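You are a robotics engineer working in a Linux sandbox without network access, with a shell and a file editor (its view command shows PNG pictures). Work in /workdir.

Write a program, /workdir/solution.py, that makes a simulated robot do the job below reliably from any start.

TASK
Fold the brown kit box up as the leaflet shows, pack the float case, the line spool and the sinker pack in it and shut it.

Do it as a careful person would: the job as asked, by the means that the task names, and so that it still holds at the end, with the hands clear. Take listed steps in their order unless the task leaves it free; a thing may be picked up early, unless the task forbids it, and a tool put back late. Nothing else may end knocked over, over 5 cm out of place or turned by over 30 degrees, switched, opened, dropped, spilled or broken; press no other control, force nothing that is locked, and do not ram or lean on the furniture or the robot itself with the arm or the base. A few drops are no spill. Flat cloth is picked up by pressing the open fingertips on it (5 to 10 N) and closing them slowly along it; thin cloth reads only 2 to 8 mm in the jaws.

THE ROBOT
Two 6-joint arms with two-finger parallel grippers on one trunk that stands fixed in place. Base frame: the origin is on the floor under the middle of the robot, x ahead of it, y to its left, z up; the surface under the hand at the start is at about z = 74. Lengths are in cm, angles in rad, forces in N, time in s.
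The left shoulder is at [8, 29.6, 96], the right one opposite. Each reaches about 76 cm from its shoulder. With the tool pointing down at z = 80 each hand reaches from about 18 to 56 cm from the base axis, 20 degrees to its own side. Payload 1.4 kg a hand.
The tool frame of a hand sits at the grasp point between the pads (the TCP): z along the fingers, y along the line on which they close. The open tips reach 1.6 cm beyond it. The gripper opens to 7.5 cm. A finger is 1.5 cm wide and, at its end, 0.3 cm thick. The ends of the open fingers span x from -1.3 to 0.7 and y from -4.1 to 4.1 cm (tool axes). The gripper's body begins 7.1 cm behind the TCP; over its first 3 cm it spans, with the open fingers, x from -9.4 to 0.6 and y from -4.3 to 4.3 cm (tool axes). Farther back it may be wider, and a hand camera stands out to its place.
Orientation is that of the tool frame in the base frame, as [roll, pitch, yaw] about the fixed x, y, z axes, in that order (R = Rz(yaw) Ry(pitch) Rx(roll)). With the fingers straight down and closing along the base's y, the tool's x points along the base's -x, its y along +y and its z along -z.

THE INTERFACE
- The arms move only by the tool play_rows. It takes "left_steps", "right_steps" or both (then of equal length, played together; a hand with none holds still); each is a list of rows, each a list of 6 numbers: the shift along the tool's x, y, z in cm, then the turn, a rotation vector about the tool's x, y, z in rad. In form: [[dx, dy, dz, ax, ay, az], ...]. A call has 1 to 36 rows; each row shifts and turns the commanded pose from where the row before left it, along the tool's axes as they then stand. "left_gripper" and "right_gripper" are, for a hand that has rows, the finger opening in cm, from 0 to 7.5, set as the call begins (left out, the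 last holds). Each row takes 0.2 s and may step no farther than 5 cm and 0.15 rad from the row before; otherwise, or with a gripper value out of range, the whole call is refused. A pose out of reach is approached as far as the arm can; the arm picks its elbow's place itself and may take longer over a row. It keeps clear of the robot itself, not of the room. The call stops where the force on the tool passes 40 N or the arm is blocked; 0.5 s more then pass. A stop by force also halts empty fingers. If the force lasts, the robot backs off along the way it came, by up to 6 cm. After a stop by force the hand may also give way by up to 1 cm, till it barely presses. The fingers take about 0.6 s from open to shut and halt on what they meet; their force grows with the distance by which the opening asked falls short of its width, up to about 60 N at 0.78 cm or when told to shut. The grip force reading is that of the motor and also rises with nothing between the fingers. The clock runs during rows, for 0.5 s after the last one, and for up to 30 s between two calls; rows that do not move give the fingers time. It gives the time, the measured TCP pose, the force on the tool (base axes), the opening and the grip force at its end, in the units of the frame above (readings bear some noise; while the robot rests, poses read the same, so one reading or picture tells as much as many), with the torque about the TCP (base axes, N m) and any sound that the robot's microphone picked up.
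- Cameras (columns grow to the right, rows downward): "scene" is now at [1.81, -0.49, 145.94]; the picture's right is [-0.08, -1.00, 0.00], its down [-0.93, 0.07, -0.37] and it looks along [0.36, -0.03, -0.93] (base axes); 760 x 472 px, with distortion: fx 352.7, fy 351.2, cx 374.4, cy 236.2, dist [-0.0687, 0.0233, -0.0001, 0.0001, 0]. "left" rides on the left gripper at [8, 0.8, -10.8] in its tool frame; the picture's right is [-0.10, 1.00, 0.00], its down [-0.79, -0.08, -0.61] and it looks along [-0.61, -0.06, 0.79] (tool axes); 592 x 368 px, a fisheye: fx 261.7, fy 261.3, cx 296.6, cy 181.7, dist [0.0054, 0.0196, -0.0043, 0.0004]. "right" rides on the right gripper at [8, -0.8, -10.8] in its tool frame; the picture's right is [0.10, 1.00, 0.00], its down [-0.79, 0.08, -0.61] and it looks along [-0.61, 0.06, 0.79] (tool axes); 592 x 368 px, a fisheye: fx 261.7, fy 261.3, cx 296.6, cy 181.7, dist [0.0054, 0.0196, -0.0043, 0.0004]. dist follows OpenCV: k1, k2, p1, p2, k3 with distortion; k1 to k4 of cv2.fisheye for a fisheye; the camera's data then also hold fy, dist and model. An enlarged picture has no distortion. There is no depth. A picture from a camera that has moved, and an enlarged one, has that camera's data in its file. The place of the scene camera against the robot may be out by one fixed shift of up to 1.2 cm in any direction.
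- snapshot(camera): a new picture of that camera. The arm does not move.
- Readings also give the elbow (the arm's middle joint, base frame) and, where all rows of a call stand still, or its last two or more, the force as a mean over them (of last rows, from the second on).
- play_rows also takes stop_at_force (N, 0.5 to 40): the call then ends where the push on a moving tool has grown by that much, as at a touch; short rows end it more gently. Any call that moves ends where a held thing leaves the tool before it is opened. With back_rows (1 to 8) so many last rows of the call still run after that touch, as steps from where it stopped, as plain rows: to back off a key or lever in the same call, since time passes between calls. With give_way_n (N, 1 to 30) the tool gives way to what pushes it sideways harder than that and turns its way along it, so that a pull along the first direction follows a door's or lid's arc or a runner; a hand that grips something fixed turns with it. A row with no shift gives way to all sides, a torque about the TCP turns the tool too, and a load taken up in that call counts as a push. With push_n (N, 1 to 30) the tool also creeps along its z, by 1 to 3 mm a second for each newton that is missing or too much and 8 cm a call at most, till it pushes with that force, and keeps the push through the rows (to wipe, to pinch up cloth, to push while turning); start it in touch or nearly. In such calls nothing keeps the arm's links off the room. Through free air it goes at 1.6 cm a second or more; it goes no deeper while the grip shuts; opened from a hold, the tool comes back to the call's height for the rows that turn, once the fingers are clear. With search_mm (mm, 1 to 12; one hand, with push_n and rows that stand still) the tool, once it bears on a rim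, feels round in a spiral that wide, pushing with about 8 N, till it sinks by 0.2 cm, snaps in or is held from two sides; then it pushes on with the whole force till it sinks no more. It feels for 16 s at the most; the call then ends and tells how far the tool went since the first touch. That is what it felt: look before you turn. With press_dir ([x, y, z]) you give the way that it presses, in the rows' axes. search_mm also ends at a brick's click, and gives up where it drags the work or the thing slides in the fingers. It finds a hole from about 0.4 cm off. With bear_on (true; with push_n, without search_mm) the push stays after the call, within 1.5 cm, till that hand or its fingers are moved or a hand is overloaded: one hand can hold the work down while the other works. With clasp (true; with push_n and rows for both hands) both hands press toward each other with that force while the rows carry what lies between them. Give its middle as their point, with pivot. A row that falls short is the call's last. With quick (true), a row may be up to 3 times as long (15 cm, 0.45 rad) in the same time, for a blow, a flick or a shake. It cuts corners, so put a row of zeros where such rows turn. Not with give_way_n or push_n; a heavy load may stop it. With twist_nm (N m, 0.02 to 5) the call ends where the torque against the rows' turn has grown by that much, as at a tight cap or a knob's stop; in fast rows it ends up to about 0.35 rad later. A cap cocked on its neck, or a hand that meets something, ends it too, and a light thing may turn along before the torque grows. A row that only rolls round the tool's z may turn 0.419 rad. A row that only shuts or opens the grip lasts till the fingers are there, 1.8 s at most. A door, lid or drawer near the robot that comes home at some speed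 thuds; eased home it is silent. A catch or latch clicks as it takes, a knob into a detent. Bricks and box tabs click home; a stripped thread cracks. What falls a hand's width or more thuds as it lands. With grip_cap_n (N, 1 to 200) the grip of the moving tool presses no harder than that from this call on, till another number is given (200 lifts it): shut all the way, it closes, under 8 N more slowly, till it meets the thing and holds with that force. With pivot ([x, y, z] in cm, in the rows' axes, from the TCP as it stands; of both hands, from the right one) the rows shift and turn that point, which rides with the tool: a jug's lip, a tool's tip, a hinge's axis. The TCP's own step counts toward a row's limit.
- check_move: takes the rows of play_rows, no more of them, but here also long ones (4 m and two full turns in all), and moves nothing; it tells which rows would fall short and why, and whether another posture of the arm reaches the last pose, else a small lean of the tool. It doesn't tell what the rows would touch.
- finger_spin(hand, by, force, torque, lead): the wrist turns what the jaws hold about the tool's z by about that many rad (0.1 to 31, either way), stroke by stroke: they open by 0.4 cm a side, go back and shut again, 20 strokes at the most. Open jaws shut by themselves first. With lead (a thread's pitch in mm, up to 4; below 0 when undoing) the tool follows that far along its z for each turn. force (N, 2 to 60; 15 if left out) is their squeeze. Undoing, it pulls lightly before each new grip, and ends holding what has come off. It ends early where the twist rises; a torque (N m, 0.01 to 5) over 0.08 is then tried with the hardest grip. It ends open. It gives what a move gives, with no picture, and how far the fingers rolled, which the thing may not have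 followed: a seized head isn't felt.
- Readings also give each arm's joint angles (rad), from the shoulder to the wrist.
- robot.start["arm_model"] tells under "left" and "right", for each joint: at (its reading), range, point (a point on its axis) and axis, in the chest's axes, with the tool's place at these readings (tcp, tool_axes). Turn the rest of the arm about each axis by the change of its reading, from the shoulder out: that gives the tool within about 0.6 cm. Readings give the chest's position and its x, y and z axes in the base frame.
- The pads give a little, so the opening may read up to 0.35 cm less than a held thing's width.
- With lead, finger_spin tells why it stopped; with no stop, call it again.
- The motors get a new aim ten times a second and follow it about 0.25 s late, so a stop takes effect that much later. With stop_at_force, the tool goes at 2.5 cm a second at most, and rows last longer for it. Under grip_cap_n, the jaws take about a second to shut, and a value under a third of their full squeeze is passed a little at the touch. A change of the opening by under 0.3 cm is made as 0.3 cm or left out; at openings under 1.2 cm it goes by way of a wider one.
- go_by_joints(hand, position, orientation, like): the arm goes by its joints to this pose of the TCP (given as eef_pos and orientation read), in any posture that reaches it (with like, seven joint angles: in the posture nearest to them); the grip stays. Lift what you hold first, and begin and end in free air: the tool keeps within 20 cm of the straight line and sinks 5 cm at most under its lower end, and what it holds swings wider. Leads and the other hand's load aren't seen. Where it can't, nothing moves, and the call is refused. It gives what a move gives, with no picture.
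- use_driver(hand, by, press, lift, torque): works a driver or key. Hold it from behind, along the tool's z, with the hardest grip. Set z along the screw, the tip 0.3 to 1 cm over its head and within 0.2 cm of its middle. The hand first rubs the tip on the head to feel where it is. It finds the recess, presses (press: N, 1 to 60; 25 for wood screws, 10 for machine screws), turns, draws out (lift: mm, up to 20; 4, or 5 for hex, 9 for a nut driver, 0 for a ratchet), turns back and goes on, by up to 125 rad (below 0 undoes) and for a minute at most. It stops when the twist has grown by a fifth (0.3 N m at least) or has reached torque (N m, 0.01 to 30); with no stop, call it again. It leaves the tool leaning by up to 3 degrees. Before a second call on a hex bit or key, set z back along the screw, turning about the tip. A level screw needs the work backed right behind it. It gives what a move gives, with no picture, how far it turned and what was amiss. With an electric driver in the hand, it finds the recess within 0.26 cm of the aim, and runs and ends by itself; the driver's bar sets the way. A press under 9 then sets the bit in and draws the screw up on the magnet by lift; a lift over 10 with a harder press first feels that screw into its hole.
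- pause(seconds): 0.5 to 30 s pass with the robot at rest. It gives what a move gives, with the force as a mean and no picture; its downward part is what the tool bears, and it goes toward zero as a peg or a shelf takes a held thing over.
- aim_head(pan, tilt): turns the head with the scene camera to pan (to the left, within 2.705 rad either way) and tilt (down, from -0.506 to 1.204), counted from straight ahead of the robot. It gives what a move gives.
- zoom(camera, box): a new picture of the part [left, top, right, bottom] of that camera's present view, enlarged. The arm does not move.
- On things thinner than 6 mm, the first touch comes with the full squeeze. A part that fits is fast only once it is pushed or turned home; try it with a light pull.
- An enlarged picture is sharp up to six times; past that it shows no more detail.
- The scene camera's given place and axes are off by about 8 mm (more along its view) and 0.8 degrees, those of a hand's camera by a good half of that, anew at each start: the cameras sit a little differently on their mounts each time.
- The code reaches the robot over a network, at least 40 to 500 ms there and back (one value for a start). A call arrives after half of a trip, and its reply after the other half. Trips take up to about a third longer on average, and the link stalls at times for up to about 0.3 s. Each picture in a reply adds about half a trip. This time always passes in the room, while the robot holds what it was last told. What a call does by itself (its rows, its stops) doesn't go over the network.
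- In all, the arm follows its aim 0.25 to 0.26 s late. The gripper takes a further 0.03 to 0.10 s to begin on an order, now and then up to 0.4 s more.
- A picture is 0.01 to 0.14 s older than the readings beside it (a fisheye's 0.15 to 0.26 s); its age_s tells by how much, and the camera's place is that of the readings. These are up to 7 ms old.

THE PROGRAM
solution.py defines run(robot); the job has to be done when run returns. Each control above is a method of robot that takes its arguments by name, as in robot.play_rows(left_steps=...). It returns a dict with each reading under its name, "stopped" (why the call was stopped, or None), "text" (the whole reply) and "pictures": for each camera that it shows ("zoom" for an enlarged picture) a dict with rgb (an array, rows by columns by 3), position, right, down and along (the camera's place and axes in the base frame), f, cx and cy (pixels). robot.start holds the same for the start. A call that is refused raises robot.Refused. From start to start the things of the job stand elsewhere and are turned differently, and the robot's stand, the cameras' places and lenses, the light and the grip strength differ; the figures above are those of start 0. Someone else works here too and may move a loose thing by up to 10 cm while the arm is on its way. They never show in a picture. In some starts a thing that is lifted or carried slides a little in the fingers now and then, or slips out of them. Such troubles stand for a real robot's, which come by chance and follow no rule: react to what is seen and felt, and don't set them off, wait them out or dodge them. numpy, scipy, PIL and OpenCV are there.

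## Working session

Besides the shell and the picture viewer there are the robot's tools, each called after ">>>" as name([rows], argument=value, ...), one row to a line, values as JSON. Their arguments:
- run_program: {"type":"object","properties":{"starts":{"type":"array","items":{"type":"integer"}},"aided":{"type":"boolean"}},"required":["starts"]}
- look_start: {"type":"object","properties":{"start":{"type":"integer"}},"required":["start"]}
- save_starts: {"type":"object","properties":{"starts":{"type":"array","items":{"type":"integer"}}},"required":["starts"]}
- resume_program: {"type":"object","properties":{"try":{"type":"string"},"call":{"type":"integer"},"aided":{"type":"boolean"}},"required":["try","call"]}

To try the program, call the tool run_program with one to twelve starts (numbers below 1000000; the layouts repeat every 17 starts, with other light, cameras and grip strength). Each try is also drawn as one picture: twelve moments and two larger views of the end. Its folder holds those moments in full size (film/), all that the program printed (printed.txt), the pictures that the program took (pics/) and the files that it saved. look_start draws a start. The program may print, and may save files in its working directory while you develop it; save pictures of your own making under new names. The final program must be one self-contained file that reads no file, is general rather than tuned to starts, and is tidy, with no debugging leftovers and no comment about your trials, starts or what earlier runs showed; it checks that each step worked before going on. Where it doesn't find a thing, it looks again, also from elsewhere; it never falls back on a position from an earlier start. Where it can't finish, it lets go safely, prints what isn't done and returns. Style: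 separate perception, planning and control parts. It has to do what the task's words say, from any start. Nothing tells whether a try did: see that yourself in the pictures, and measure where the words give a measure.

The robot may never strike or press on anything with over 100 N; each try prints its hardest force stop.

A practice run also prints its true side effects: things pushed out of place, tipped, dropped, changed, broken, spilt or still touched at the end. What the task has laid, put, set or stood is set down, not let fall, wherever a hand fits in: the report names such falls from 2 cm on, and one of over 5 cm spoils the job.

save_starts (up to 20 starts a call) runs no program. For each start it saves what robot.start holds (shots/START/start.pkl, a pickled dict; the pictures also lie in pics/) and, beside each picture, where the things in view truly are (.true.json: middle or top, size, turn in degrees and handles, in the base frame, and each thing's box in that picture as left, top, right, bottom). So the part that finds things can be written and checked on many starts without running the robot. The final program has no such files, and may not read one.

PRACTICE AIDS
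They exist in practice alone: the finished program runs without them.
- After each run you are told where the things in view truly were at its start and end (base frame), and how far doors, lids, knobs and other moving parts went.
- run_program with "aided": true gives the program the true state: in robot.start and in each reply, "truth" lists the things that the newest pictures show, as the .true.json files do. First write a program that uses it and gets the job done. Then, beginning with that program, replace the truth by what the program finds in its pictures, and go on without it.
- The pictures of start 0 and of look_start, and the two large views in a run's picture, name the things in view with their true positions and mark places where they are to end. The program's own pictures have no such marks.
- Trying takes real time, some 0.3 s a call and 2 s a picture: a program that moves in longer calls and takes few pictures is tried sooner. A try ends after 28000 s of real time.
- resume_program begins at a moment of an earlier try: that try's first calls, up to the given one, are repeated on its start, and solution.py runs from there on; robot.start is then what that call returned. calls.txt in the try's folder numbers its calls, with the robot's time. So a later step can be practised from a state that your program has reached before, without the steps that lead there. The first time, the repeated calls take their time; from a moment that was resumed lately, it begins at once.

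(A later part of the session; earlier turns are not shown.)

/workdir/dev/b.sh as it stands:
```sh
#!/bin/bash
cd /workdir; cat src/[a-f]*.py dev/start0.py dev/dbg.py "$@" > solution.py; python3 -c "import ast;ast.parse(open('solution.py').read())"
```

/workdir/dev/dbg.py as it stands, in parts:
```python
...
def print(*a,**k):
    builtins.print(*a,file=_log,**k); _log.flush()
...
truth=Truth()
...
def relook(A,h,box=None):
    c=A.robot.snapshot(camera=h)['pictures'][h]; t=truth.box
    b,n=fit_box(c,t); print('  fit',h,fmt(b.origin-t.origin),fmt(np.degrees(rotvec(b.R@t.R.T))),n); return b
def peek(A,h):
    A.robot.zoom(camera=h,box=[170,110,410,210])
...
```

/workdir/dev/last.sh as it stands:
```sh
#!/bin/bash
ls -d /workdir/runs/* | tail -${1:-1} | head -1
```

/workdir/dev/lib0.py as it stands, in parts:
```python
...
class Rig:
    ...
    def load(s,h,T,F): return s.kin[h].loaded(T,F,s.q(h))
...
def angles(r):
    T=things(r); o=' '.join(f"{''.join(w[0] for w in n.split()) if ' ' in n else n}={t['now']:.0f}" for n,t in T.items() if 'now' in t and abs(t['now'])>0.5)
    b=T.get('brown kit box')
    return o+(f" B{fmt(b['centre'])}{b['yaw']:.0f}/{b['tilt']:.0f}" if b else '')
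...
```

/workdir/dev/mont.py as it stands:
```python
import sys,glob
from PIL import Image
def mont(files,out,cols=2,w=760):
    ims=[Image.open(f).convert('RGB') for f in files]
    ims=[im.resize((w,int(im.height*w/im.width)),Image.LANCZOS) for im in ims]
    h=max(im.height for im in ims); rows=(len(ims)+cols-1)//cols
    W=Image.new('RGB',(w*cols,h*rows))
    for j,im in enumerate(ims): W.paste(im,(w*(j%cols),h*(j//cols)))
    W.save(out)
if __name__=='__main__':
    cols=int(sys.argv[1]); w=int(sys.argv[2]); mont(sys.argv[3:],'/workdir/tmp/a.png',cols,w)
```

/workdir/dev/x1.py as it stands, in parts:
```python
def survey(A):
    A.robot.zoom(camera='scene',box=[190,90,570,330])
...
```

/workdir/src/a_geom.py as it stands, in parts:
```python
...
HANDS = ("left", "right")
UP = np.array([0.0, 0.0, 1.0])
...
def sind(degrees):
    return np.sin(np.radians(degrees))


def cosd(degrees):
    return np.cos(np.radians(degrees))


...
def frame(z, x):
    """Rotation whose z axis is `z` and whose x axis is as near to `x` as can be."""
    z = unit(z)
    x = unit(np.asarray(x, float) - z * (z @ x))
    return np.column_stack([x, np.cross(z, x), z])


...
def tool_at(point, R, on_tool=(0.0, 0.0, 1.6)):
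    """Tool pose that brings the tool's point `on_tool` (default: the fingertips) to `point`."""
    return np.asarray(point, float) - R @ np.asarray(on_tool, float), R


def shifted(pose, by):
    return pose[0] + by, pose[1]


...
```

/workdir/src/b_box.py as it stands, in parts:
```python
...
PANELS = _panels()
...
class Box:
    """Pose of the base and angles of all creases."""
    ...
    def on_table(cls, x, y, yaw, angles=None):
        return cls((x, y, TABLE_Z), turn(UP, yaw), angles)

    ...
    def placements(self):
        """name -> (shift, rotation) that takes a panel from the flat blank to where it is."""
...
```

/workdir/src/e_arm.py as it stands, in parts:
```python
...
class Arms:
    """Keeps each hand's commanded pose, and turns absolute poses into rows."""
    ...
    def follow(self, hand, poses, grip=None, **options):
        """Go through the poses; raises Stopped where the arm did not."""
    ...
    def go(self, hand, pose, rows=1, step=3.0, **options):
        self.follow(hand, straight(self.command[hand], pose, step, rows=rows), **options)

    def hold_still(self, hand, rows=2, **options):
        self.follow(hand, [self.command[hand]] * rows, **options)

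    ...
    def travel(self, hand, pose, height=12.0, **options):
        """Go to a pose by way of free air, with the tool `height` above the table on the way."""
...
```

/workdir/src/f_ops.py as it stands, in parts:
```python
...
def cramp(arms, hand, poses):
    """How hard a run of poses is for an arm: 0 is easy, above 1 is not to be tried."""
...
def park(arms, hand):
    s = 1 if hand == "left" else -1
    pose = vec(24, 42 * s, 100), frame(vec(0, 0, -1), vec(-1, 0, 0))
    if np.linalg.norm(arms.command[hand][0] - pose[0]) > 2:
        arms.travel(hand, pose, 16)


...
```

View /workdir/start0/pics/000_scene.png

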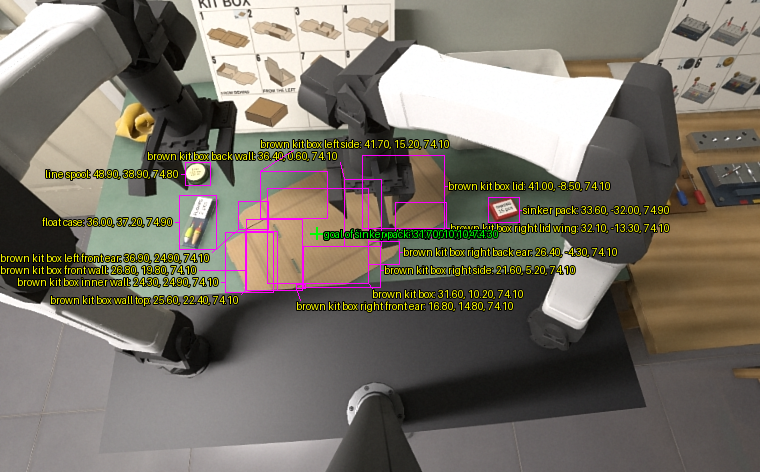

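```bash
cd /workdir; ls runs runs/022_start3 runs/022_start3/* pics tmp | head -120; cat shots/3/pics/*scene*.true.json 2>/dev/null | head -c 5000
```

```text
runs/022_start3/calls.txt
runs/022_start3/film.png
runs/022_start3/log.txt
runs/022_start3/printed.txt
runs/022_start3/solution.py

pics:

runs:
002_start1
003_start1
004_start3
005_start3
006_start3
007_start3
008_start3
009_start3
010_start3
011_start3
012_start3
013_start3
014_start3
015_start3
016_start3
017_start3
018_start3
019_start3
020_start3
021_start3
022_start3

runs/022_start3:
calls.txt
film
film.png
log.txt
pics
printed.txt
solution.py

runs/022_start3/film:
00_0s.png
01_10s.png
02_30s.png
03_47s.png
04_60s.png
05_70s.png
06_91s.png
07_102s.png
08_120s.png
09_137s.png
10_154s.png
11_167s.png

runs/022_start3/pics:
000_left.json
000_left.png
000_right.json
000_right.png
000_scene.json
000_scene.png
004_right.json
004_right.png
051_left.json
051_left.png
061_right.json
061_right.png
114_zoom.json
114_zoom.png

tmp:
a.png
b.png
log.txt
m0.png
m1.png
m2.png
{"time_s": 0.0, "things": [{"name": "brown kit box", "centre": [42.4, -0.3, 74.1], "size": [17.3, 16.3, 0.3], "yaw": 169.0, "tilt": 0, "foot_top_z": [74.0, 74.3], "box": [350, 245, 445, 335]}, {"name": "float case", "centre": [44.1, 27.2, 74.9], "size": [12.5, 4.2, 1.8], "yaw": 6.0, "tilt": 0, "foot_top_z": [74.0, 75.8], "box": [262, 242, 289, 293]}, {"name": "brown kit box inside", "top": [42.4, -0.4, 74.3], "size": [14.6, 12.6], "yaw": 169.0}, {"name": "line spool", "centre": [57.7, 24.4, 74.8], "size": [5.4, 5.4, 1.7], "yaw": -103.0, "tilt": 0, "foot_top_z": [74.0, 75.7], "box": [289, 209, 313, 231]}, {"name": "sinker pack", "centre": [47.7, -41.4, 74.9], "size": [5.8, 4.4, 1.8], "yaw": -96.0, "tilt": 0, "foot_top_z": [74.0, 75.8], "box": [575, 268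, 605, 291]}, {"name": "brown kit box right back ear", "centre": [29.3, -8.5, 74.1], "handles": [[29.3, -10.7, 74.1]], "moves": "turns", "axis": [-0.98, 0.2, 0.0], "pivot": [29.8, -5.7, 74.1], "now": 0.0, "shut_open": [90.0, 0.0], "box": [420, 335, 455, 363]}, {"name": "brown kit box back wall", "centre": [40.3, -10.8, 74.1], "moves": "turns", "axis": [-0.98, 0.2, 0.0], "pivot": [40.8, -8.3, 74.1], "now": -0.0, "shut_open": [90.0, 0.0], "box": [428, 263, 468, 342]}, {"name": "brown kit box right lid wing", "centre": [28.2, -19.1, 74.1], "handles": [[26.5, -19.9, 74.1]], "moves": "turns", "axis": [0.2, 0.98, 0.0], "pivot": [30.2, -19.2, 74.1], "now": 0.0, "shut_open": [90.0, 0.0], "box": [456, 340, 529, 380]}, {"name": "brown kit box right side", "centre": [31.4, 2.0, 74.1], "moves": "turns", "axis": [0.2, 0.98, 0.0], "pivot": [33.9, 1.5, 74.1], "now": 0.0, "shut_open": [90.0, 0.0], "box": [343, 313, 426, 358]}, {"name": "brown kit box lid", "centre": [38.2, -20.8, 74.1], "moves": "turns", "axis": [-0.98, 0.2, 0.0], "pivot": [39.8, -13.3, 74.1], "now": 0.0, "shut_open": [90.0, 0.0], "box": [453, 270, 538, 363]}, {"name": "brown kit box left back ear", "centre": [51.3, -13.0, 74.1], "handles": [[49.8, -14.9, 74.1]], "moves": "turns", "axis": [-0.98, 0.2, 0.0], "pivot": [51.9, -10.2, 74.1], "now": 0.0, "shut_open": [90.0, 0.0], "box": [444, 253, 470, 269]}, {"name": "brown kit box left lid wing", "centre": [48.1, -23.1, 74.1], "handles": [[49.4, -24.6, 74.1]], "moves": "turns", "axis": [-0.2, -0.98, 0.0], "pivot": [46.3, -22.4, 74.1], "now": 0.0, "shut_open": [90.0, 0.0], "box": [471, 267, 534, 288]}, {"name": "brown kit box lid flap", "centre": [36.3, -30.3, 74.1], "handles": [[36.0, -31.7, 74.1]], "moves": "turns", "axis": [-0.98, 0.2, 0.0], "pivot": [36.7, -28.3, 74.1],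 "now": 0.0, "shut_open": [90.0, 0.0], "box": [532, 290, 557, 360]}, {"name": "brown kit box left side", "centre": [53.4, -2.5, 74.1], "moves": "turns", "axis": [-0.2, -0.98, 0.0], "pivot": [50.9, -2.0, 74.1], "now": 0.0, "shut_open": [90.0, 0.0], "box": [376, 229, 446, 263]}, {"name": "brown kit box right front ear", "centre": [33.6, 12.5, 74.1], "handles": [[34.4, 14.6, 74.1]], "moves": "turns", "axis": [0.98, -0.2, 0.0], "pivot": [32.9, 9.6, 74.1], "now": -0.0, "shut_open": [90.0, 0.0], "box": [317, 306, 351, 334]}, {"name": "brown kit box front wall", "centre": [44.5, 10.2, 74.1], "moves": "turns", "axis": [0.98, -0.2, 0.0], "pivot": [44.0, 7.7, 74.1], "now": -0.0, "shut_open": [90.0, 0.0], "box": [326, 240, 375, 313]}]}
```

```bash
cd /workdir; ls runs/002_start1/pics runs/003_start1/pics; cat runs/022_start3/printed.txt | head -50; cut -c1-170 runs/022_start3/log.txt | tail -70
```

```text
runs/002_start1/pics:
000_left.json
000_left.png
000_right.json
000_right.png
000_scene.json
000_scene.png
001_zoom.json
001_zoom.png
002_zoom.json
002_zoom.png
003_zoom.json
003_zoom.png
004_zoom.json
004_zoom.png
005_zoom.json
005_zoom.png
006_zoom.json
006_zoom.png
007_zoom.json
007_zoom.png
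008_zoom.json
008_zoom.png
009_zoom.json
009_zoom.png
010_zoom.json
010_zoom.png
011_zoom.json
011_zoom.png

runs/003_start1/pics:
000_left.json
000_left.png
000_right.json
000_right.png
000_scene.json
000_scene.png
017_zoom.json
017_zoom.png
019_zoom.json
019_zoom.png
022_zoom.json
022_zoom.png
026_zoom.json
026_zoom.png
#25 47s r[11.1 3.1 0.0] F[-1 0 -22] w6.8/12 c-3.2 
#26 54s r[9.6 3.4 1.5] F[-3 -1 -21] w5.5/0 c-3.0 
#27 56s r[10.7 3.3 2.2] F[-1 -0 -13] w7.4/0 c-4.3 
#28 57s r[11.5 3.1 0.1] F[-1 2 -23] w7.5/0 c-3.9 
#29 58s r[11.6 3.0 0.2] F[3 1 -17] w7.4/0 c3.9 
#30 60s r[11.3 3.2 0.5] F[-2 -2 -12] w7.5/0 c-4.1 
#31 61s r[10.3 3.2 0.3] F[-1 2 -22] w5.3/0 c-2.9  B[42.1 -0.1]169
#32 63s r[9.4 3.1 0.2] F[0 -1 -22] w2.9/0 c-1.4  B[41.9 -0.1]169
#33 65s r[7.3 3.4 0.2] F[-1 -1 -21] w0.0/0 c-0.3  B[41.8 0.0]169
#34 66s r[7.3 3.4 0.1] F[-0 2 -21] w0.0/0 c-0.1 
#35 67s r[7.3 3.5 0.1] F[-1 1 -20] w0.0/0 c-0.1 
#36 68s r[9.5 3.2 0.5] F[-1 2 -9] w4.1/0 c-1.9 
#37 70s r[8.5 3.3 8.8] F[-1 -1 1] w4.1/0  B[41.9 -0.1]169
  way side wall 0.00 side=1 hand=left v=3 lean=0 facing=-1
#38 74s r[9.2 44.6 24.3] F[0 1 -1] w4.1/0 
#39 78s l[8.7 3.0 8.3] F[-2 1 -0] w4.5/0 
  fit left [-0.2 0.3 0.6] [-0.5 0.5 1.6] 139
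#41 79s l[8.6 3.0 3.6] F[-1 -0 -2] w4.5/0 
#42 83s l[8.8 3.0 3.4] F[1 -0 1] w0.0/0 
#43 84s l[14.2 3.5 3.3] F[2 -2 -1] w0.0/0 
#44 85s l[14.3 3.5 3.3] F[1 -0 0] w4.5/0 
#45 86s l[14.2 3.4 9.6] F[0 0 0] w4.5/0 
  way side- 0.44 panel=side- hand=right along=4 lean=20 facing=1
#46 91s l[25.5 -38.1 24.5] F[0 1 -1] w4.5/0 
#47 96s r[-10.8 3.6 3.4] F[1 1 0] w7.5/0 
  fit right [0.2 0.6 0.2] [-0.5 0.7 -3.5] 172
#49 97s r[-10.8 3.4 1.7] F[-3 -2 -0] w7.5/0 
#50 98s r[-10.3 3.8 0.7] F[-3 -2 -6] w7.5/0 c-5.0 
#51 100s r[-9.8 3.7 0.5] F[0 -3 -4] w7.5/0 c-5.5 
#52 101s r[-10.4 4.1 -0.0] F[-9 -3 -23] w7.4/0 c-4.6 
#53 102s r[-10.3 4.1 0.0] F[-4 0 -22] w7.4/0 c-4.0 
#54 103s r[-10.3 4.2 -0.1] F[1 1 -22] w7.4/0 c2.8 
#55 104s r[-10.0 4.2 -0.1] F[3 1 -22] w7.1/0 c4.0  B[42.0 -0.1]169
#56 105s r[-10.1 4.2 -0.0] F[-2 -1 -21] w6.8/2 c0.1 
#57 106s r[-9.8 4.1 -0.1] F[3 1 -22] w6.7/8 c3.8  B[42.1 -0.1]169
#58 113s r[-8.9 4.0 1.2] F[4 0 -21] w5.5/5 c3.7 s-=37
#59 114s r[-10.4 4.0 2.1] F[2 0 -11] w7.4/0 c3.2 s-=13 B[42.0 -0.1]169
#60 116s r[-11.2 4.2 -0.0] F[-1 -0 -22] w7.5/0 c3.6 
#61 117s r[-11.1 4.1 -0.0] F[-3 -1 -22] w7.2/1 c-0.2 
#62 118s r[-10.9 4.1 -0.1] F[2 1 -22] w6.9/0 c3.7  B[42.1 -0.1]169
#63 119s r[-10.7 4.0 0.0] F[2 0 -22] w6.6/0 c3.4 
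#64 120s r[-10.6 4.0 0.0] F[-1 0 -21] w6.4/5 c1.5  B[42.2 -0.1]169
#65 120s r[-10.4 3.9 -0.1] F[2 2 -22] w6.0/0 c3.0  B[42.2 -0.2]169
#66 122s r[-10.1 4.0 -0.0] F[2 1 -22] w5.6/0 c3.0  B[42.3 -0.2]169
#67 122s r[-10.2 4.0 -0.0] F[2 1 -22] w5.5/11 c2.7 
#68 130s r[-9.3 4.1 1.1] F[6 1 -19] w4.7/11 c3.2 s-=48 B[42.2 -0.1]169
#69 131s r[-11.0 3.9 2.2] F[2 1 -11] w7.4/0 c2.8 s-=19 B[41.7 -0.1]169
#70 132s r[-11.8 3.9 0.6] F[-1 -1 -14] w7.5/0 c3.1 
#71 134s r[-10.8 4.1 0.2] F[3 0 -20] w5.8/0 c3.3  B[41.8 -0.1]169
#72 134s r[-10.3 4.1 0.2] F[2 1 -21] w4.8/14 c2.8  B[41.9 -0.1]169
#73 137s r[-9.6 4.1 0.8] F[2 0 -20] w4.7/14 c2.8 s-=38
#74 138s r[-11.3 4.0 1.6] F[3 -1 -11] w7.4/0 c3.3 s-=20
#75 140s r[-11.8 3.9 0.7] F[-0 -1 -13] w7.5/0 c3.1 s-=19 B[41.8 -0.1]169
#76 141s r[-10.8 4.0 0.4] F[0 -0 -22] w5.5/0 c2.6 s-=18 B[41.9 -0.1]169
#77 142s r[-10.5 3.8 0.3] F[1 0 -21] w4.8/11 c2.4  B[42.0 -0.1]168
#78 144s r[-9.7 4.0 0.8] F[3 1 -20] w4.7/13 c3.1 s-=36
#79 145s r[-11.4 3.7 1.6] F[1 -0 -12] w7.4/0 c3.4 s-=20 B[41.8 -0.1]168
#80 147s r[-11.8 3.7 0.6] F[-0 -3 -14] w7.5/0 c3.4 s-=19
#81 148s r[-10.8 3.8 0.4] F[1 -0 -23] w5.5/0 c2.9  B[41.9 -0.1]168
#82 149s r[-10.5 3.9 0.3] F[0 -0 -22] w4.8/11 c2.1 s-=18
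#83 151s r[-9.7 4.0 0.8] F[4 1 -21] w4.7/16 c3.0 s-=36
#84 152s r[-11.5 3.9 1.6] F[2 0 -14] w7.4/0 c3.9 s-=20 B[41.9 0.0]168
#85 154s r[-11.8 3.8 0.7] F[-0 -1 -14] w7.5/0 c3.1 s-=18
#86 156s r[-10.5 3.9 0.3] F[1 0 -21] w4.9/0 c2.6 s-=17 B[42.0 0.0]168
#87 156s r[-10.4 3.9 0.3] F[1 -0 -22] w4.8/10 c2.4  B[42.0 -0.1]168
#88 159s r[-9.7 4.0 0.8] F[5 2 -18] w4.7/13 c3.8 s-=35 B[42.0 0.0]168
#89 161s r[-11.0 3.6 1.3] F[1 -3 -9] w3.1/13 c2.5 s-=24 B[41.1 0.1]169
#90 163s r[-11.8 3.3 9.0] F[-1 -1 1] w2.9/0 s-=21 B[38.7 0.4]168
#91 167s r[5.2 44.6 24.1] F[1 0 -1] w2.9/0 
END s-=21 B[38.7 0.4]168
```

```bash
cd /workdir; python3 dev/mont.py 3 520 runs/002_start1/pics/00[1-9]_zoom.png
```

```text
(no output)
```

View /workdir/tmp/a.png

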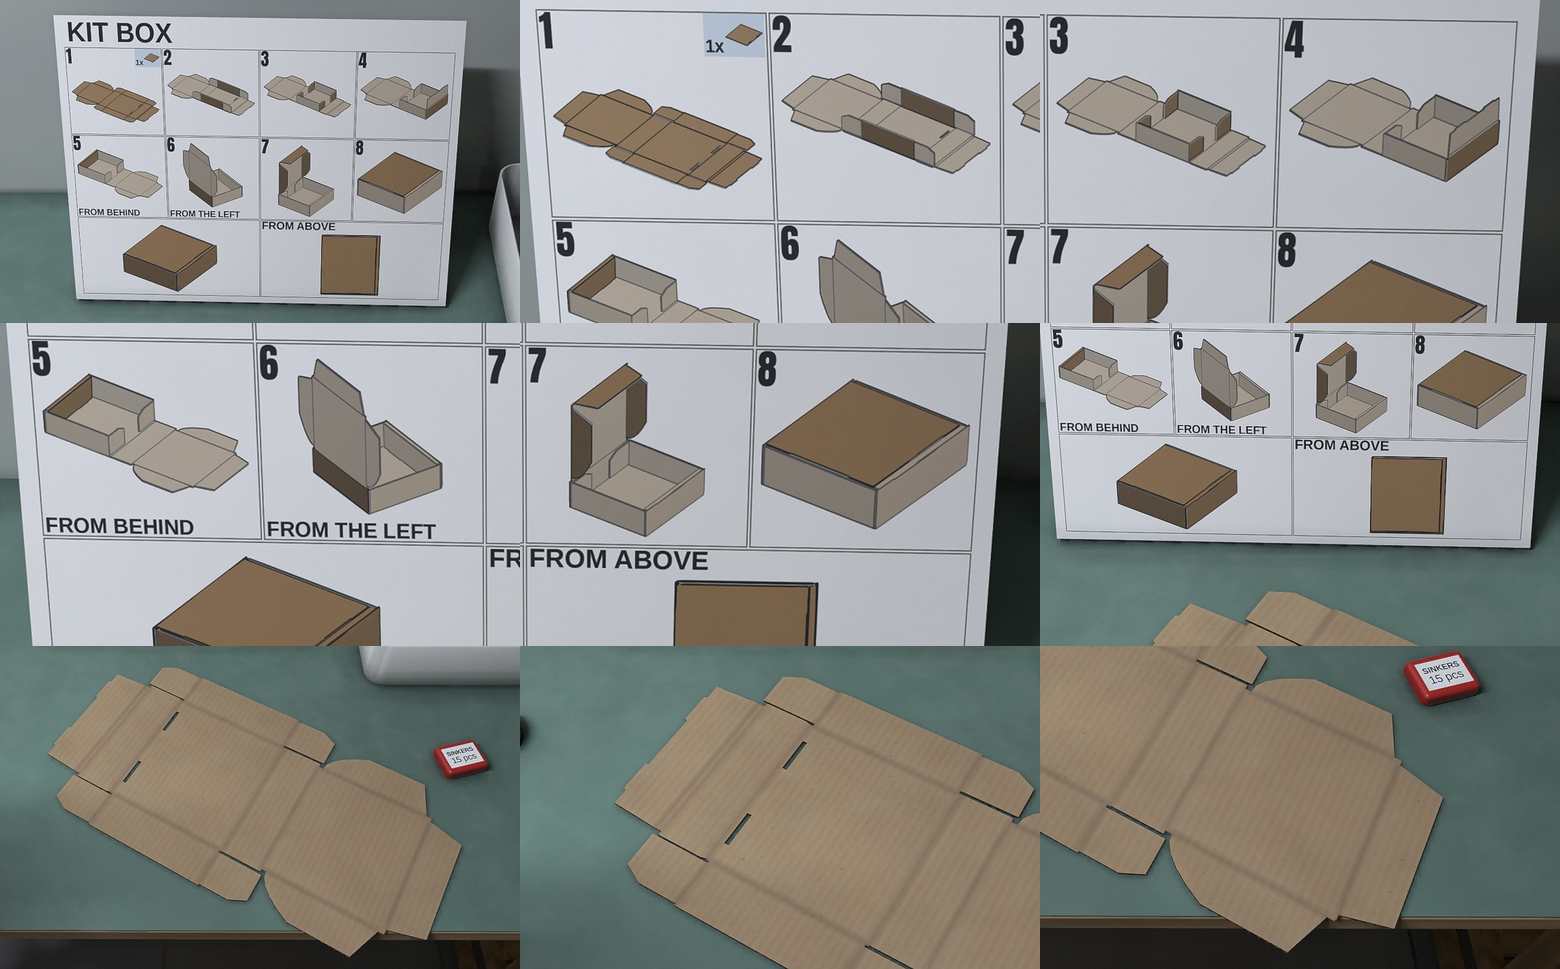

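```bash
cd /workdir; cat > dev/off.py <<'EOF'
# offline import of the library
import glob,pickle,sys
src=''.join(open(f).read() for f in sorted(glob.glob('/workdir/src/[a-f]*.py')))
exec(src)
np.set_printoptions(precision=2, suppress=True, linewidth=200)
def start(n): return pickle.load(open(f'/workdir/shots/{n}/start.pkl','rb'))
class Fake:
    def __init__(s,n): s.start=start(n)
EOF
cat > dev/t9.py <<'EOF'
exec(open('/workdir/dev/off.py').read())
A=Arms(Fake(3))
for h in HANDS:
    k=A.kinematics[h]; print(h); print(np.c_[k.points,k.axes,np.degrees(k.limits)]); print(k.tool[0],k.wrist)
def gp(box,panel,ang,along,r,lean,facing):
    b=Box(box.origin,box.R,dict(box.angles,**{panel:ang})); t,R=b.placements()[panel]; _,at,out,_=PANELS[panel]
    axis=np.cross(out,UP)
    return tool_at(t+R@(at+out*r+axis*along), frame(R@(-out*cosd(lean)-axis*sind(lean)), R@axis*facing))
box=Box.on_table(38.7,0.4,168)
for panel in ('side-','side+'):
  for h in HANDS:
    for f in (1,-1):
        for lean in (-40,-20,0,20,40):
            print(panel,h,f,lean,' '.join(f"{min(cramp(A,h,[gp(box,panel,a,0,2.5,lean,f)]),9):4.1f}" for a in range(40,161,10)))
EOF
python3 dev/t9.py
```

```text
left
[[   5.98   30.01   91.91    0.      0.     -1.   -148.    173.  ]
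 [   7.98   30.01   96.     -0.      1.      0.    -88.    118.  ]
 [   7.98   30.01  122.4    -0.      1.      0.      2.    175.  ]
 [   1.98   30.01  146.9    -0.      1.     -0.    -88.     88.  ]
 [  -1.97   30.01  154.3    -1.     -0.      0.      2.    178.  ]
 [   1.98   26.48  154.3    -0.      1.     -0.   -118.    118.  ]]
[  6.39  13.38 154.3 ] [  1.98  30.01 154.3 ]
right
[[   6.    -29.99   91.91    0.      0.      1.   -148.    173.  ]
 [   8.    -29.99   96.     -0.      1.      0.    -88.    118.  ]
 [   8.01  -29.99  122.4    -0.      1.      0.      2.    175.  ]
 [   2.    -29.99  146.9    -0.      1.      0.    -88.     88.  ]
 [  -1.95  -29.99  154.3     1.      0.      0.      2.    178.  ]
 [   2.    -26.46  154.31   -0.      1.     -0.   -118.    118.  ]]
[  6.4  -13.35 154.3 ] [  2.   -29.99 154.3 ]
side- left 1 -40  7.9  5.8  3.5  1.3  0.0  0.0  0.0  0.0  0.0  0.0  0.0  0.0  0.7
side- left 1 -20  9.0  8.3  5.6  2.9  0.3  0.1  0.1  0.1  0.1  0.0  0.0  0.0  0.9
side- left 1 0  9.0  9.0  7.9  5.0  2.1  0.5  0.6  0.6  0.6  0.6  0.5  0.2  0.3
side- left 1 20  9.0  9.0  9.0  7.3  4.5  1.7  1.2  1.4  1.5  1.5  1.5  1.3  0.8
side- left 1 40  9.0  9.0  9.0  9.0  7.3  4.8  2.5  2.5  2.9  3.2  3.5  3.8  4.0
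side- left -1 -40  9.0  8.7  5.8  2.9  0.1  0.0  0.0  0.0  0.0  0.0  0.0  0.0  1.1
side- left -1 -20  9.0  9.0  8.1  5.0  2.1  0.0  0.0  0.0  0.0  0.0  0.0  0.0  0.5
side- left -1 0  9.0  9.0  9.0  7.3  4.4  1.6  0.0  0.0  0.0  0.0  0.0  0.0  0.0
side- left -1 20  9.0  9.0  9.0  9.0  7.0  4.5  2.2  0.1  0.0  0.0  0.0  0.0  0.0
side- left -1 40  9.0  9.0  9.0  9.0  9.0  7.8  6.0  4.4  3.0  1.9  0.9  0.2  0.1
side- right 1 -40  9.0  9.0  9.0  9.0  9.0  9.0  8.8  7.8  7.1  6.6  6.5  6.7  7.5
side- right 1 -20  9.0  9.0  9.0  9.0  7.5  5.6  4.0  2.6  1.5  0.6  0.0  0.0  0.0
side- right 1 0  9.0  9.0  8.0  5.6  3.4  1.3  0.0  0.0  0.0  0.0  0.0  0.0  0.0
side- right 1 20  9.0  6.7  4.2  1.8  0.0  0.0  0.0  0.0  0.0  0.0  0.0  0.0  0.0
side- right 1 40  5.0  2.5  0.2  0.0  0.0  0.0  0.0  0.0  0.0  0.0  0.0  0.0  1.0
side- right -1 -40  9.0  9.0  9.0  9.0  7.7  5.9  4.4  4.3  4.9  5.1  4.4  3.4  3.1
side- right -1 -20  9.0  9.0  8.0  5.7  3.5  2.5  2.9  3.2  3.6  3.9  4.2  4.6  5.0
side- right -1 0  9.0  6.6  4.2  1.9  1.8  2.1  2.2  2.4  2.5  2.5  2.4  2.1  1.6
side- right -1 20  5.1  2.9  1.3  1.5  1.7  1.8  1.8  1.8  1.8  1.6  1.3  1.0  0.6
side- right -1 40  1.2  1.4  1.6  1.7  1.8  1.8  1.7  1.6  1.4  1.1  0.8  0.6  1.6
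side+ left 1 -40  1.5  2.0  1.2  0.2  0.6  1.2  2.4  2.9  3.9  5.3  6.7  8.1  9.0
side+ left 1 -20  1.4  1.5  0.8  0.4  0.0  0.0  0.1  1.2  2.6  3.8  5.7  7.5  9.0
side+ left 1 0  0.9  1.0  1.3  0.6  0.0  0.0  0.0  0.0  0.9  2.7  4.1  6.2  8.1
side+ left 1 20  0.8  1.7  1.3  0.5  0.0  0.0  0.0  0.0  0.0  1.0  2.8  4.2  6.2
side+ left 1 40  1.2  1.8  1.0  0.1  0.0  0.0  0.0  0.0  0.0  0.0  1.1  3.1  3.7
side+ left -1 -40  4.6  5.2  4.5  3.9  3.3  2.8  2.3  2.2  3.4  3.9  5.8  7.5  9.0
side+ left -1 -20  3.8  3.4  3.0  2.6  2.3  1.9  1.6  1.2  1.6  3.2  3.9  5.9  7.8
side+ left -1 0  1.8  1.8  1.8  1.6  1.4  1.2  1.0  0.8  0.5  1.5  3.3  3.7  5.6
side+ left -1 20  1.6  2.1  1.3  0.8  0.8  0.7  0.5  0.4  0.2  0.3  1.5  3.3  3.9
side+ left -1 40  1.5  1.8  0.9  0.3  0.3  0.3  0.2  0.1  0.0  0.0  0.3  1.4  2.6
side+ right 1 -40  1.9  2.3  2.6  2.9  3.0  3.1  3.2  3.2  3.1  3.0  2.7  2.3  1.6
side+ right 1 -20  3.2  3.4  3.4  3.4  3.3  3.1  3.0  2.7  2.4  2.1  1.6  1.1  1.8
side+ right 1 0  5.1  4.7  4.4  4.1  3.7  3.4  3.0  2.6  2.2  1.8  1.4  3.3  3.8
side+ right 1 20  3.9  4.6  5.3  4.8  4.3  3.8  3.3  2.7  2.2  3.1  3.4  4.9  6.5
side+ right 1 40  2.9  3.7  4.4  5.1  4.8  4.2  3.6  3.4  3.9  5.2  6.6  8.1  9.0
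side+ right -1 -40  0.8  1.8  1.2  0.4  0.0  0.0  0.0  0.0  0.0  0.0  0.0  0.0  0.0
side+ right -1 -20  0.7  1.5  0.9  0.2  0.0  0.0  0.0  0.0  0.0  0.0  0.3  2.3  3.5
side+ right -1 0  1.3  1.7  1.3  0.4  0.0  0.0  0.0  0.0  0.5  2.1  3.4  5.3  7.1
side+ right -1 20  1.6  2.1  1.3  0.3  0.3  0.9  2.0  2.6  3.9  5.3  6.8  8.4  9.0
side+ right -1 40  4.2  3.9  3.8  3.9  4.2  4.8  5.5  6.3  7.3  8.4  9.0  9.0  9.0
```

```bash
cd /workdir; cat > dev/x3.py <<'EOF'
def gp(box,panel,ang,along,r,lean,facing,off=0):
    b=Box(box.origin,box.R,dict(box.angles,**{panel:ang})); t,R=b.placements()[panel]; _,at,out,_=PANELS[panel]
    axis=np.cross(out,UP)
    return tool_at(t+R@(at+out*r+axis*along-UP*off), frame(R@(-out*cosd(lean)-axis*sind(lean)), R@axis*facing))
def job(A):
    h='right'; P='side-'; box=truth.box
    g=lambda a,r,off=0,lean=35: gp(box,P,a,0,r,lean,1,off)
    A.travel(h,g(64,6.5,0.4),grip=7.5)
    box=relook(A,h)
    A.go(h,g(64,2.5,0.4),step=1.5); A.hold_still(h,2); peek(A,h)
    A.go(h,g(64,2.5),rows=4,grip=0,grip_cap_n=200); peek(A,h)
    last=64
    for top in (64,80,95,110,125,140,150):
        A.follow(h,[g(a,2.5) for a in np.linspace(last,top,int(abs(top-last)/5)+2)[1:]],grip=0)
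        A.hold_still(h,3)
        A.go(h,g(top-15,2.5),rows=4,grip=7.5); A.hold_still(h,3)
        print('   rest after',top,truth.box.angles[P])
        last=max(64,truth.box.angles[P]); A.go(h,g(last,2.5),rows=2)
        A.go(h,g(last,2.5),rows=4,grip=0)
    A.go(h,g(last,2.5),rows=4,grip=7.5); A.go(h,g(last,9))
    A.robot.pause(seconds=20); A.hold_still(h,1)
    park(A,h); survey(A)
EOF
dev/b.sh dev/x3.py
```

```text
(no output)
```

>>> resume_program(try="022_start3", call=91, aided=true)

```text
start 3: the program ran to its end; ended at 171 s after 1 calls; force stops 0; side effects: none; picture: runs/023_start3/film.png
truly, at the start (base frame, cm): brown kit box middle [42.4, -0.3, 74.1], turned 169.0 degrees; float case middle [44.1, 27.2, 74.9], turned 6.0 degrees; brown kit box inside top [42.4, -0.4, 74.3], turned 169.0 degrees; line spool middle [57.7, 24.4, 74.8], turned -103.0 degrees; sinker pack middle [47.7, -41.4, 74.9], turned -96.0 degrees; brown kit box right back ear middle [29.3, -8.5, 74.1], turned to 0.0 degrees (shut 90.0, open 0.0); brown kit box back wall middle [40.3, -10.8, 74.1], turned to -0.0 degrees (shut 90.0, open 0.0); brown kit box right lid wing middle [28.2, -19.1, 74.1], turned to 0.0 degrees (shut 90.0, open 0.0); brown kit box right side middle [31.4, 2.0, 74.1], turned to 0.0 degrees (shut 90.0, open 0.0); brown kit box lid middle [38.2, -20.8, 74.1], turned to 0.0 degrees (shut 90.0, open 0.0); brown kit box left back ear middle [51.3, -13.0, 74.1], turned to 0.0 degrees (shut 90.0, open 0.0); brown kit box left lid wing middle [48.1, -23.1, 74.1], turned to 0.0 degrees (shut 90.0, open 0.0); brown kit box lid flap middle [36.3, -30.3, 74.1], turned to 0.0 degrees (shut 90.0, open 0.0); brown kit box left side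 middle [53.4, -2.5, 74.1], turned to 0.0 degrees (shut 90.0, open 0.0); brown kit box right front ear middle [33.6, 12.5, 74.1], turned to -0.0 degrees (shut 90.0, open 0.0); brown kit box front wall middle [44.5, 10.2, 74.1], turned to -0.0 degrees (shut 90.0, open 0.0)
truly, at the end (base frame, cm): brown kit box middle [38.7, 0.4, 74.2], turned 168.0 degrees; float case middle [44.1, 27.2, 74.9], turned 6.0 degrees; brown kit box inside top [38.7, 0.3, 74.3], turned 168.0 degrees; line spool middle [57.7, 24.4, 74.8], turned -103.0 degrees; sinker pack middle [47.7, -41.4, 74.9], turned -96.0 degrees; brown kit box left side middle [49.5, -1.9, 75.1], turned to 20.8 degrees (shut 90.0, open 0.0); brown kit box left back ear middle [47.3, -12.3, 75.1], turned to 0.0 degrees (shut 90.0, open 0.0); brown kit box left front ear middle [51.8, 8.6, 75.1], turned to -0.0 degrees (shut 90.0, open 0.0); brown kit box back wall middle [36.5, -10.1, 74.2], turned to -0.0 degrees (shut 90.0, open 0.0); brown kit box left lid wing middle [44.2, -22.5, 74.2], turned to 0.0 degrees (shut 90.0, open 0.0); brown kit box front wall middle [41.0, 10.9, 74.2], turned to 0.0 degrees (shut 90.0, open 0.0); brown kit box lid middle [34.3, -20.0, 74.1], turned to 0.0 degrees (shut 90.0, open 0.0); brown kit box wall top middle [41.6, 13.7, 74.1], turned to 0.0 degrees (shut 90.0, open 0.0); kit box leaflet middle [79.1, -3.2, 87.3], turned -90.0 degrees; brown kit box inner wall middle [42.2, 16.5, 74.2], turned to 0.0 degrees (shut 90.0, open 0.0); brown kit box right side middle [27.7, 2.8, 74.2], turned to 0.0 degrees (shut 90.0, open 0.0)
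truly, parts that move: brown kit box right back ear turns from 90 (shut) to 0 (open) degrees: 0 at the start, 0 to 0 on the way, 0 at the end; brown kit box back wall turns from 90 (shut) to 0 (open) degrees: -0 at the start, -0 to 0.1 on the way, -0 at the end; brown kit box right lid wing turns from 90 (shut) to 0 (open) degrees: 0 at the start, 0 to 0 on the way, 0 at the end; brown kit box right side turns from 90 (shut) to 0 (open) degrees: 0 at the start, 0 to 0.1 on the way, 0 at the end; brown kit box lid turns from 90 (shut) to 0 (open) degrees: 0 at the start, 0 to 0 on the way, 0 at the end; brown kit box left back ear turns from 90 (shut) to 0 (open) degrees: 0 at the start, 0 to 0 on the way, 0 at the end; brown kit box left lid wing turns from 90 (shut) to 0 (open) degrees: 0 at the start, 0 to 0 on the way, 0 at the end; brown kit box lid flap turns from 90 (shut) to 0 (open) degrees: 0 at the start, 0 to 0 on the way, 0 at the end
```

```bash
cd /workdir; D=$(dev/last.sh); cut -c1-130 $D/log.txt
```

```text
#1 171s r[-13.0 2.7 11.6] F[-1 -1 -0] w7.5/0 s-=21 B[38.7 0.4]168 right hand out of reach, approached as far as the arm can: row 1
Traceback (most recent call last):
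  File "solution.py", line 711, in run
    try: job(A)
         ~~~^^^
  File "solution.py", line 722, in job
    A.travel(h,g(64,6.5,0.4),grip=7.5)
    ~~~~~~~~^^^^^^^^^^^^^^^^^^^^^^^^^^
  File "solution.py", line 438, in travel
    self.follow(hand, [a] + self.sweep(hand, a, b) + straight(b, pose, 3.0), **options)
    ~~~~~~~~~~~^^^^^^^^^^^^^^^^^^^^^^^^^^^^^^^^^^^^^^^^^^^^^^^^^^^^^^^^^^^^^^^^^^^^^^^^
  File "solution.py", line 412, in follow
    raise Stopped(f"{hand} hand: {self.reply['stopped'] or 'out of reach'}")
<run_path>.Stopped: right hand: out of reach

END s-=21 B[38.7 0.4]168
```

```bash
cd /workdir; python3 - <<'EOF'
s=open('dev/x3.py').read()
s=s.replace("lean=35","lean=40").replace("A.travel(h,g(64,6.5,0.4),grip=7.5)","print(cramp(A,h,[g(70,5.5,0.9)]),cramp(A,h,[shifted(g(70,5.5,0.9),UP*4)]));A.travel(h,g(70,5.5,0.9),height=8,grip=7.5)").replace("g(64,2.5,0.4)","g(70,2.2,0.7)").replace("g(64,2.5)","g(70,2.5)").replace("last=64","last=70").replace("(64,80,","(70,82,").replace("max(64,","max(70,")
open('dev/x3.py','w').write(s)
EOF
dev/b.sh dev/x3.py
```

```text
(no output)
```

>>> resume_program(try="022_start3", call=91, aided=true)

```text
start 3: the program ran to its end; ended at 270 s after 54 calls; force stops 0; side effects: none; picture: runs/024_start3/film.png
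truly, at the start (base frame, cm): brown kit box middle [42.4, -0.3, 74.1], turned 169.0 degrees; float case middle [44.1, 27.2, 74.9], turned 6.0 degrees; brown kit box inside top [42.4, -0.4, 74.3], turned 169.0 degrees; line spool middle [57.7, 24.4, 74.8], turned -103.0 degrees; sinker pack middle [47.7, -41.4, 74.9], turned -96.0 degrees; brown kit box right back ear middle [29.3, -8.5, 74.1], turned to 0.0 degrees (shut 90.0, open 0.0); brown kit box back wall middle [40.3, -10.8, 74.1], turned to -0.0 degrees (shut 90.0, open 0.0); brown kit box right lid wing middle [28.2, -19.1, 74.1], turned to 0.0 degrees (shut 90.0, open 0.0); brown kit box right side middle [31.4, 2.0, 74.1], turned to 0.0 degrees (shut 90.0, open 0.0); brown kit box lid middle [38.2, -20.8, 74.1], turned to 0.0 degrees (shut 90.0, open 0.0); brown kit box left back ear middle [51.3, -13.0, 74.1], turned to 0.0 degrees (shut 90.0, open 0.0); brown kit box left lid wing middle [48.1, -23.1, 74.1], turned to 0.0 degrees (shut 90.0, open 0.0); brown kit box lid flap middle [36.3, -30.3, 74.1], turned to 0.0 degrees (shut 90.0, open 0.0); brown kit box left side middle [53.4, -2.5, 74.1], turned to 0.0 degrees (shut 90.0, open 0.0); brown kit box right front ear middle [33.6, 12.5, 74.1], turned to -0.0 degrees (shut 90.0, open 0.0); brown kit box front wall middle [44.5, 10.2, 74.1], turned to -0.0 degrees (shut 90.0, open 0.0)
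truly, at the end (base frame, cm): brown kit box middle [39.9, 6.2, 74.2], turned 168.0 degrees; float case middle [44.3, 28.1, 74.9], turned -2.0 degrees; brown kit box inside top [39.9, 6.0, 74.3], turned 168.0 degrees; line spool middle [57.7, 24.4, 74.8], turned -103.0 degrees; sinker pack middle [47.7, -41.4, 74.9], turned -96.0 degrees; brown kit box lid flap middle [33.6, -23.8, 74.2], turned to 0.0 degrees (shut 90.0, open 0.0); brown kit box right front ear middle [31.2, 19.0, 74.3], turned to 1.1 degrees (shut 90.0, open 0.0); brown kit box inner wall middle [43.3, 22.3, 74.2], turned to 0.0 degrees (shut 90.0, open 0.0); brown kit box right lid wing middle [25.6, -12.5, 74.2], turned to 1.2 degrees (shut 90.0, open 0.0); brown kit box wall top middle [42.7, 19.5, 74.2], turned to 0.1 degrees (shut 90.0, open 0.0); brown kit box lid middle [35.6, -14.3, 74.1], turned to 0.0 degrees (shut 90.0, open 0.0); brown kit box front wall middle [42.1, 16.7, 74.2], turned to 0.0 degrees (shut 90.0, open 0.0); brown kit box left lid wing middle [45.5, -16.7, 74.2], turned to 0.0 degrees (shut 90.0, open 0.0); brown kit box right side middle [29.0, 8.5, 74.2], turned to 1.2 degrees (shut 90.0, open 0.0); brown kit box left front ear middle [51.0, 14.9, 76.7], turned to 0.2 degrees (shut 90.0, open 0.0)
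truly, parts that move: brown kit box right back ear turns from 90 (shut) to 0 (open) degrees: 0 at the start, 0 to 0.3 on the way, 0.3 at the end; brown kit box back wall turns from 90 (shut) to 0 (open) degrees: -0 at the start, -1.9 to 1.4 on the way, -0 at the end; brown kit box right lid wing turns from 90 (shut) to 0 (open) degrees: 0 at the start, 0 to 1.2 on the way, 1.2 at the end; brown kit box right side turns from 90 (shut) to 0 (open) degrees: 0 at the start, 0 to 5.9 on the way, 1.2 at the end; brown kit box lid turns from 90 (shut) to 0 (open) degrees: 0 at the start, -0.4 to 0.5 on the way, 0 at the end; brown kit box left back ear turns from 90 (shut) to 0 (open) degrees: 0 at the start, -14.6 to 0.9 on the way, 0.9 at the end; brown kit box left lid wing turns from 90 (shut) to 0 (open) degrees: 0 at the start, 0 to 0 on the way, 0 at the end; brown kit box lid flap turns from 90 (shut) to 0 (open) degrees: 0 at the start, 0 to 0 on the way, 0 at the end
```

```bash
cd /workdir; D=$(dev/last.sh); cut -c1-130 $D/log.txt
```

```text
0.0 0.0
#1 172s r[-11.7 0.3 5.3] F[3 1 -0] w7.5/0 s-=21 B[38.7 0.4]168
  fit right [-0.3 0.8 0.2] [-0.9 2.1 -2.4] 98
#3 173s r[-10.1 0.1 2.0] F[-1 -0 -0] w7.5/0 
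#4 174s r[-10.1 0.1 2.1] F[-0 -0 -2] w7.5/0 
#6 176s r[-10.1 0.3 4.2] F[1 -1 -6] w0.2/56 c8.7 s-=63 B[37.2 1.5]168
#8 176s r[-10.1 0.3 4.2] F[0 -2 -7] w0.2/56 c6.2 
#9 178s r[-10.1 0.3 4.2] F[-0 -2 -8] w0.2/56 c5.4 
#10 179s r[-13.6 -0.0 3.9] F[-0 1 -1] w7.5/0 s-=32 B[36.0 1.5]169
#11 180s r[-12.9 0.3 3.1] F[-3 -2 0] w7.5/0 
   rest after 70 32.3
#12 181s r[-12.4 0.4 2.5] F[3 1 -1] w7.5/0 
#13 183s r[-11.9 0.1 3.6] F[-0 0 -4] w0.3/56 s-=40 B[36.0 1.6]168
#14 184s r[-11.6 0.1 4.1] F[2 -1 -6] w0.3/56 c5.8 s-=47
#15 185s r[-11.5 0.1 4.0] F[1 -1 -5] w0.3/55 c5.5 
#16 187s r[-12.3 0.4 2.4] F[-2 -0 0] w7.5/0 s-=32
#17 188s r[-12.4 0.3 2.5] F[-0 -0 -0] w7.5/0 
   rest after 82 32.3
#18 189s r[-12.1 0.4 2.2] F[2 0 0] w7.5/0 
#19 191s r[-10.1 0.7 4.0] F[-2 -1 -6] w0.2/56 c5.8 s-=63 B[36.9 2.0]168
#20 193s r[-8.3 0.7 4.6] F[-0 1 -7] w0.2/57 c2.6 s-=91 B[38.5 2.5]169
#21 194s r[-8.3 0.7 4.6] F[-2 -0 -8] w0.2/56 c3.4 
#22 195s r[-10.5 1.6 2.5] F[-2 -1 0] w7.5/0 s-=47 B[37.3 2.5]169
#23 196s r[-10.7 1.6 2.6] F[-1 0 0] w7.5/0 
   rest after 95 46.6
#24 197s r[-11.0 1.7 2.6] F[-1 -1 0] w7.5/0 
#25 199s r[-9.6 1.6 3.5] F[-0 0 -2] w0.2/56 s-=67 B[38.2 2.7]168
#26 202s r[-7.2 1.6 3.7] F[-0 1 -1] w0.2/56 s-=109 B[39.8 3.3]169
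#27 203s r[-7.1 1.5 3.7] F[-1 -0 -2] w0.2/56 
#28 204s r[-9.7 2.8 2.6] F[-2 -1 0] w7.5/0 s-=56 B[37.6 3.2]171
#29 205s r[-9.7 2.8 2.6] F[-1 -1 0] w7.5/0 
   rest after 110 56.3
#30 207s r[-10.7 2.9 2.5] F[-4 -2 -1] w7.5/0 
#31 209s r[-9.3 3.0 3.2] F[0 -0 -1] w0.2/56 s-=68 B[39.1 3.9]168
#32 212s r[-6.4 2.6 3.2] F[-1 -1 -4] w0.2/55 F=1 B=-1 s-=124 B[40.1 4.2]168/1
#33 213s r[-6.4 2.6 3.2] F[1 -1 -2] w0.2/56 
#34 214s r[-9.5 3.6 2.5] F[-2 -2 1] w7.4/0 B=-0 s-=66 B[37.3 4.2]171
#35 215s r[-9.5 3.6 2.5] F[0 0 0] w7.4/0 
   rest after 125 65.5
#36 217s r[-11.1 3.9 2.4] F[-1 -1 -1] w7.4/0 
#37 219s r[-9.3 3.7 3.0] F[0 -1 -1] w0.2/56 s-=68 B[39.0 4.6]168
#38 222s r[-5.9 3.6 2.7] F[-0 0 -2] w0.2/56 B=-2 s-=138 fe-=-4 be-=-2 B[40.3 5.1]168/1
#39 224s r[-5.9 3.6 2.7] F[-0 -1 -2] w0.2/55 fe-=-5 be-=-5
#40 225s r[-8.0 3.8 3.3] F[-0 1 0] w7.5/0 B=0 s-=75 fe-=-1 be-=-1 B[39.5 5.1]168
#41 226s r[-8.0 3.8 3.3] F[-0 -0 -2] w7.5/0 
   rest after 140 75.0
#42 228s r[-9.1 4.5 2.5] F[-3 -3 -0] w7.5/0 
#43 230s r[-8.9 4.5 2.7] F[-1 1 -0] w0.2/56  B[39.7 5.1]168
#44 234s r[-5.9 4.5 3.4] F[-1 -0 -4] w0.2/56 B=1 s+=6 w+=1 s-=142 fe-=-8 be-=-8 B[40.5 6.2]169/6
#45 235s r[-5.9 4.5 3.3] F[-0 0 -3] w0.2/56 s-=143 fe-=-14 be-=-15
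#46 236s r[-8.4 4.7 3.8] F[1 0 -2] w7.4/0 F=0 B=0 s+=1 s-=80 fe-=0 be-=1 B[39.2 6.2]169
#47 238s r[-8.4 4.7 3.8] F[1 -0 -2] w7.4/0 
   rest after 150 80.4
#48 240s r[-9.5 5.7 2.6] F[-2 -1 -1] w7.5/0  B[39.1 6.1]169
#49 242s r[-8.7 5.6 2.8] F[-1 -0 -1] w0.2/56  B[39.9 6.2]168
#50 243s r[-8.9 5.7 2.8] F[-0 1 1] w7.5/0 
#51 245s r[-10.1 5.7 8.3] F[1 1 -0] w7.5/0 
#53 266s r[-10.1 5.7 8.4] F[0 0 1] w7.5/0 
#54 270s r[5.4 50.6 24.3] F[0 -1 0] w7.5/0 fe+=1
Traceback (most recent call last):
  File "solution.py", line 711, in run
    try: job(A)
         ~~~^^^
  File "solution.py", line 736, in job
    park(A,h); survey(A)
               ^^^^^^
NameError: name 'survey' is not defined

END s+=1 w+=1 fe+=1 s-=80 be-=1 B[39.9 6.2]168
```

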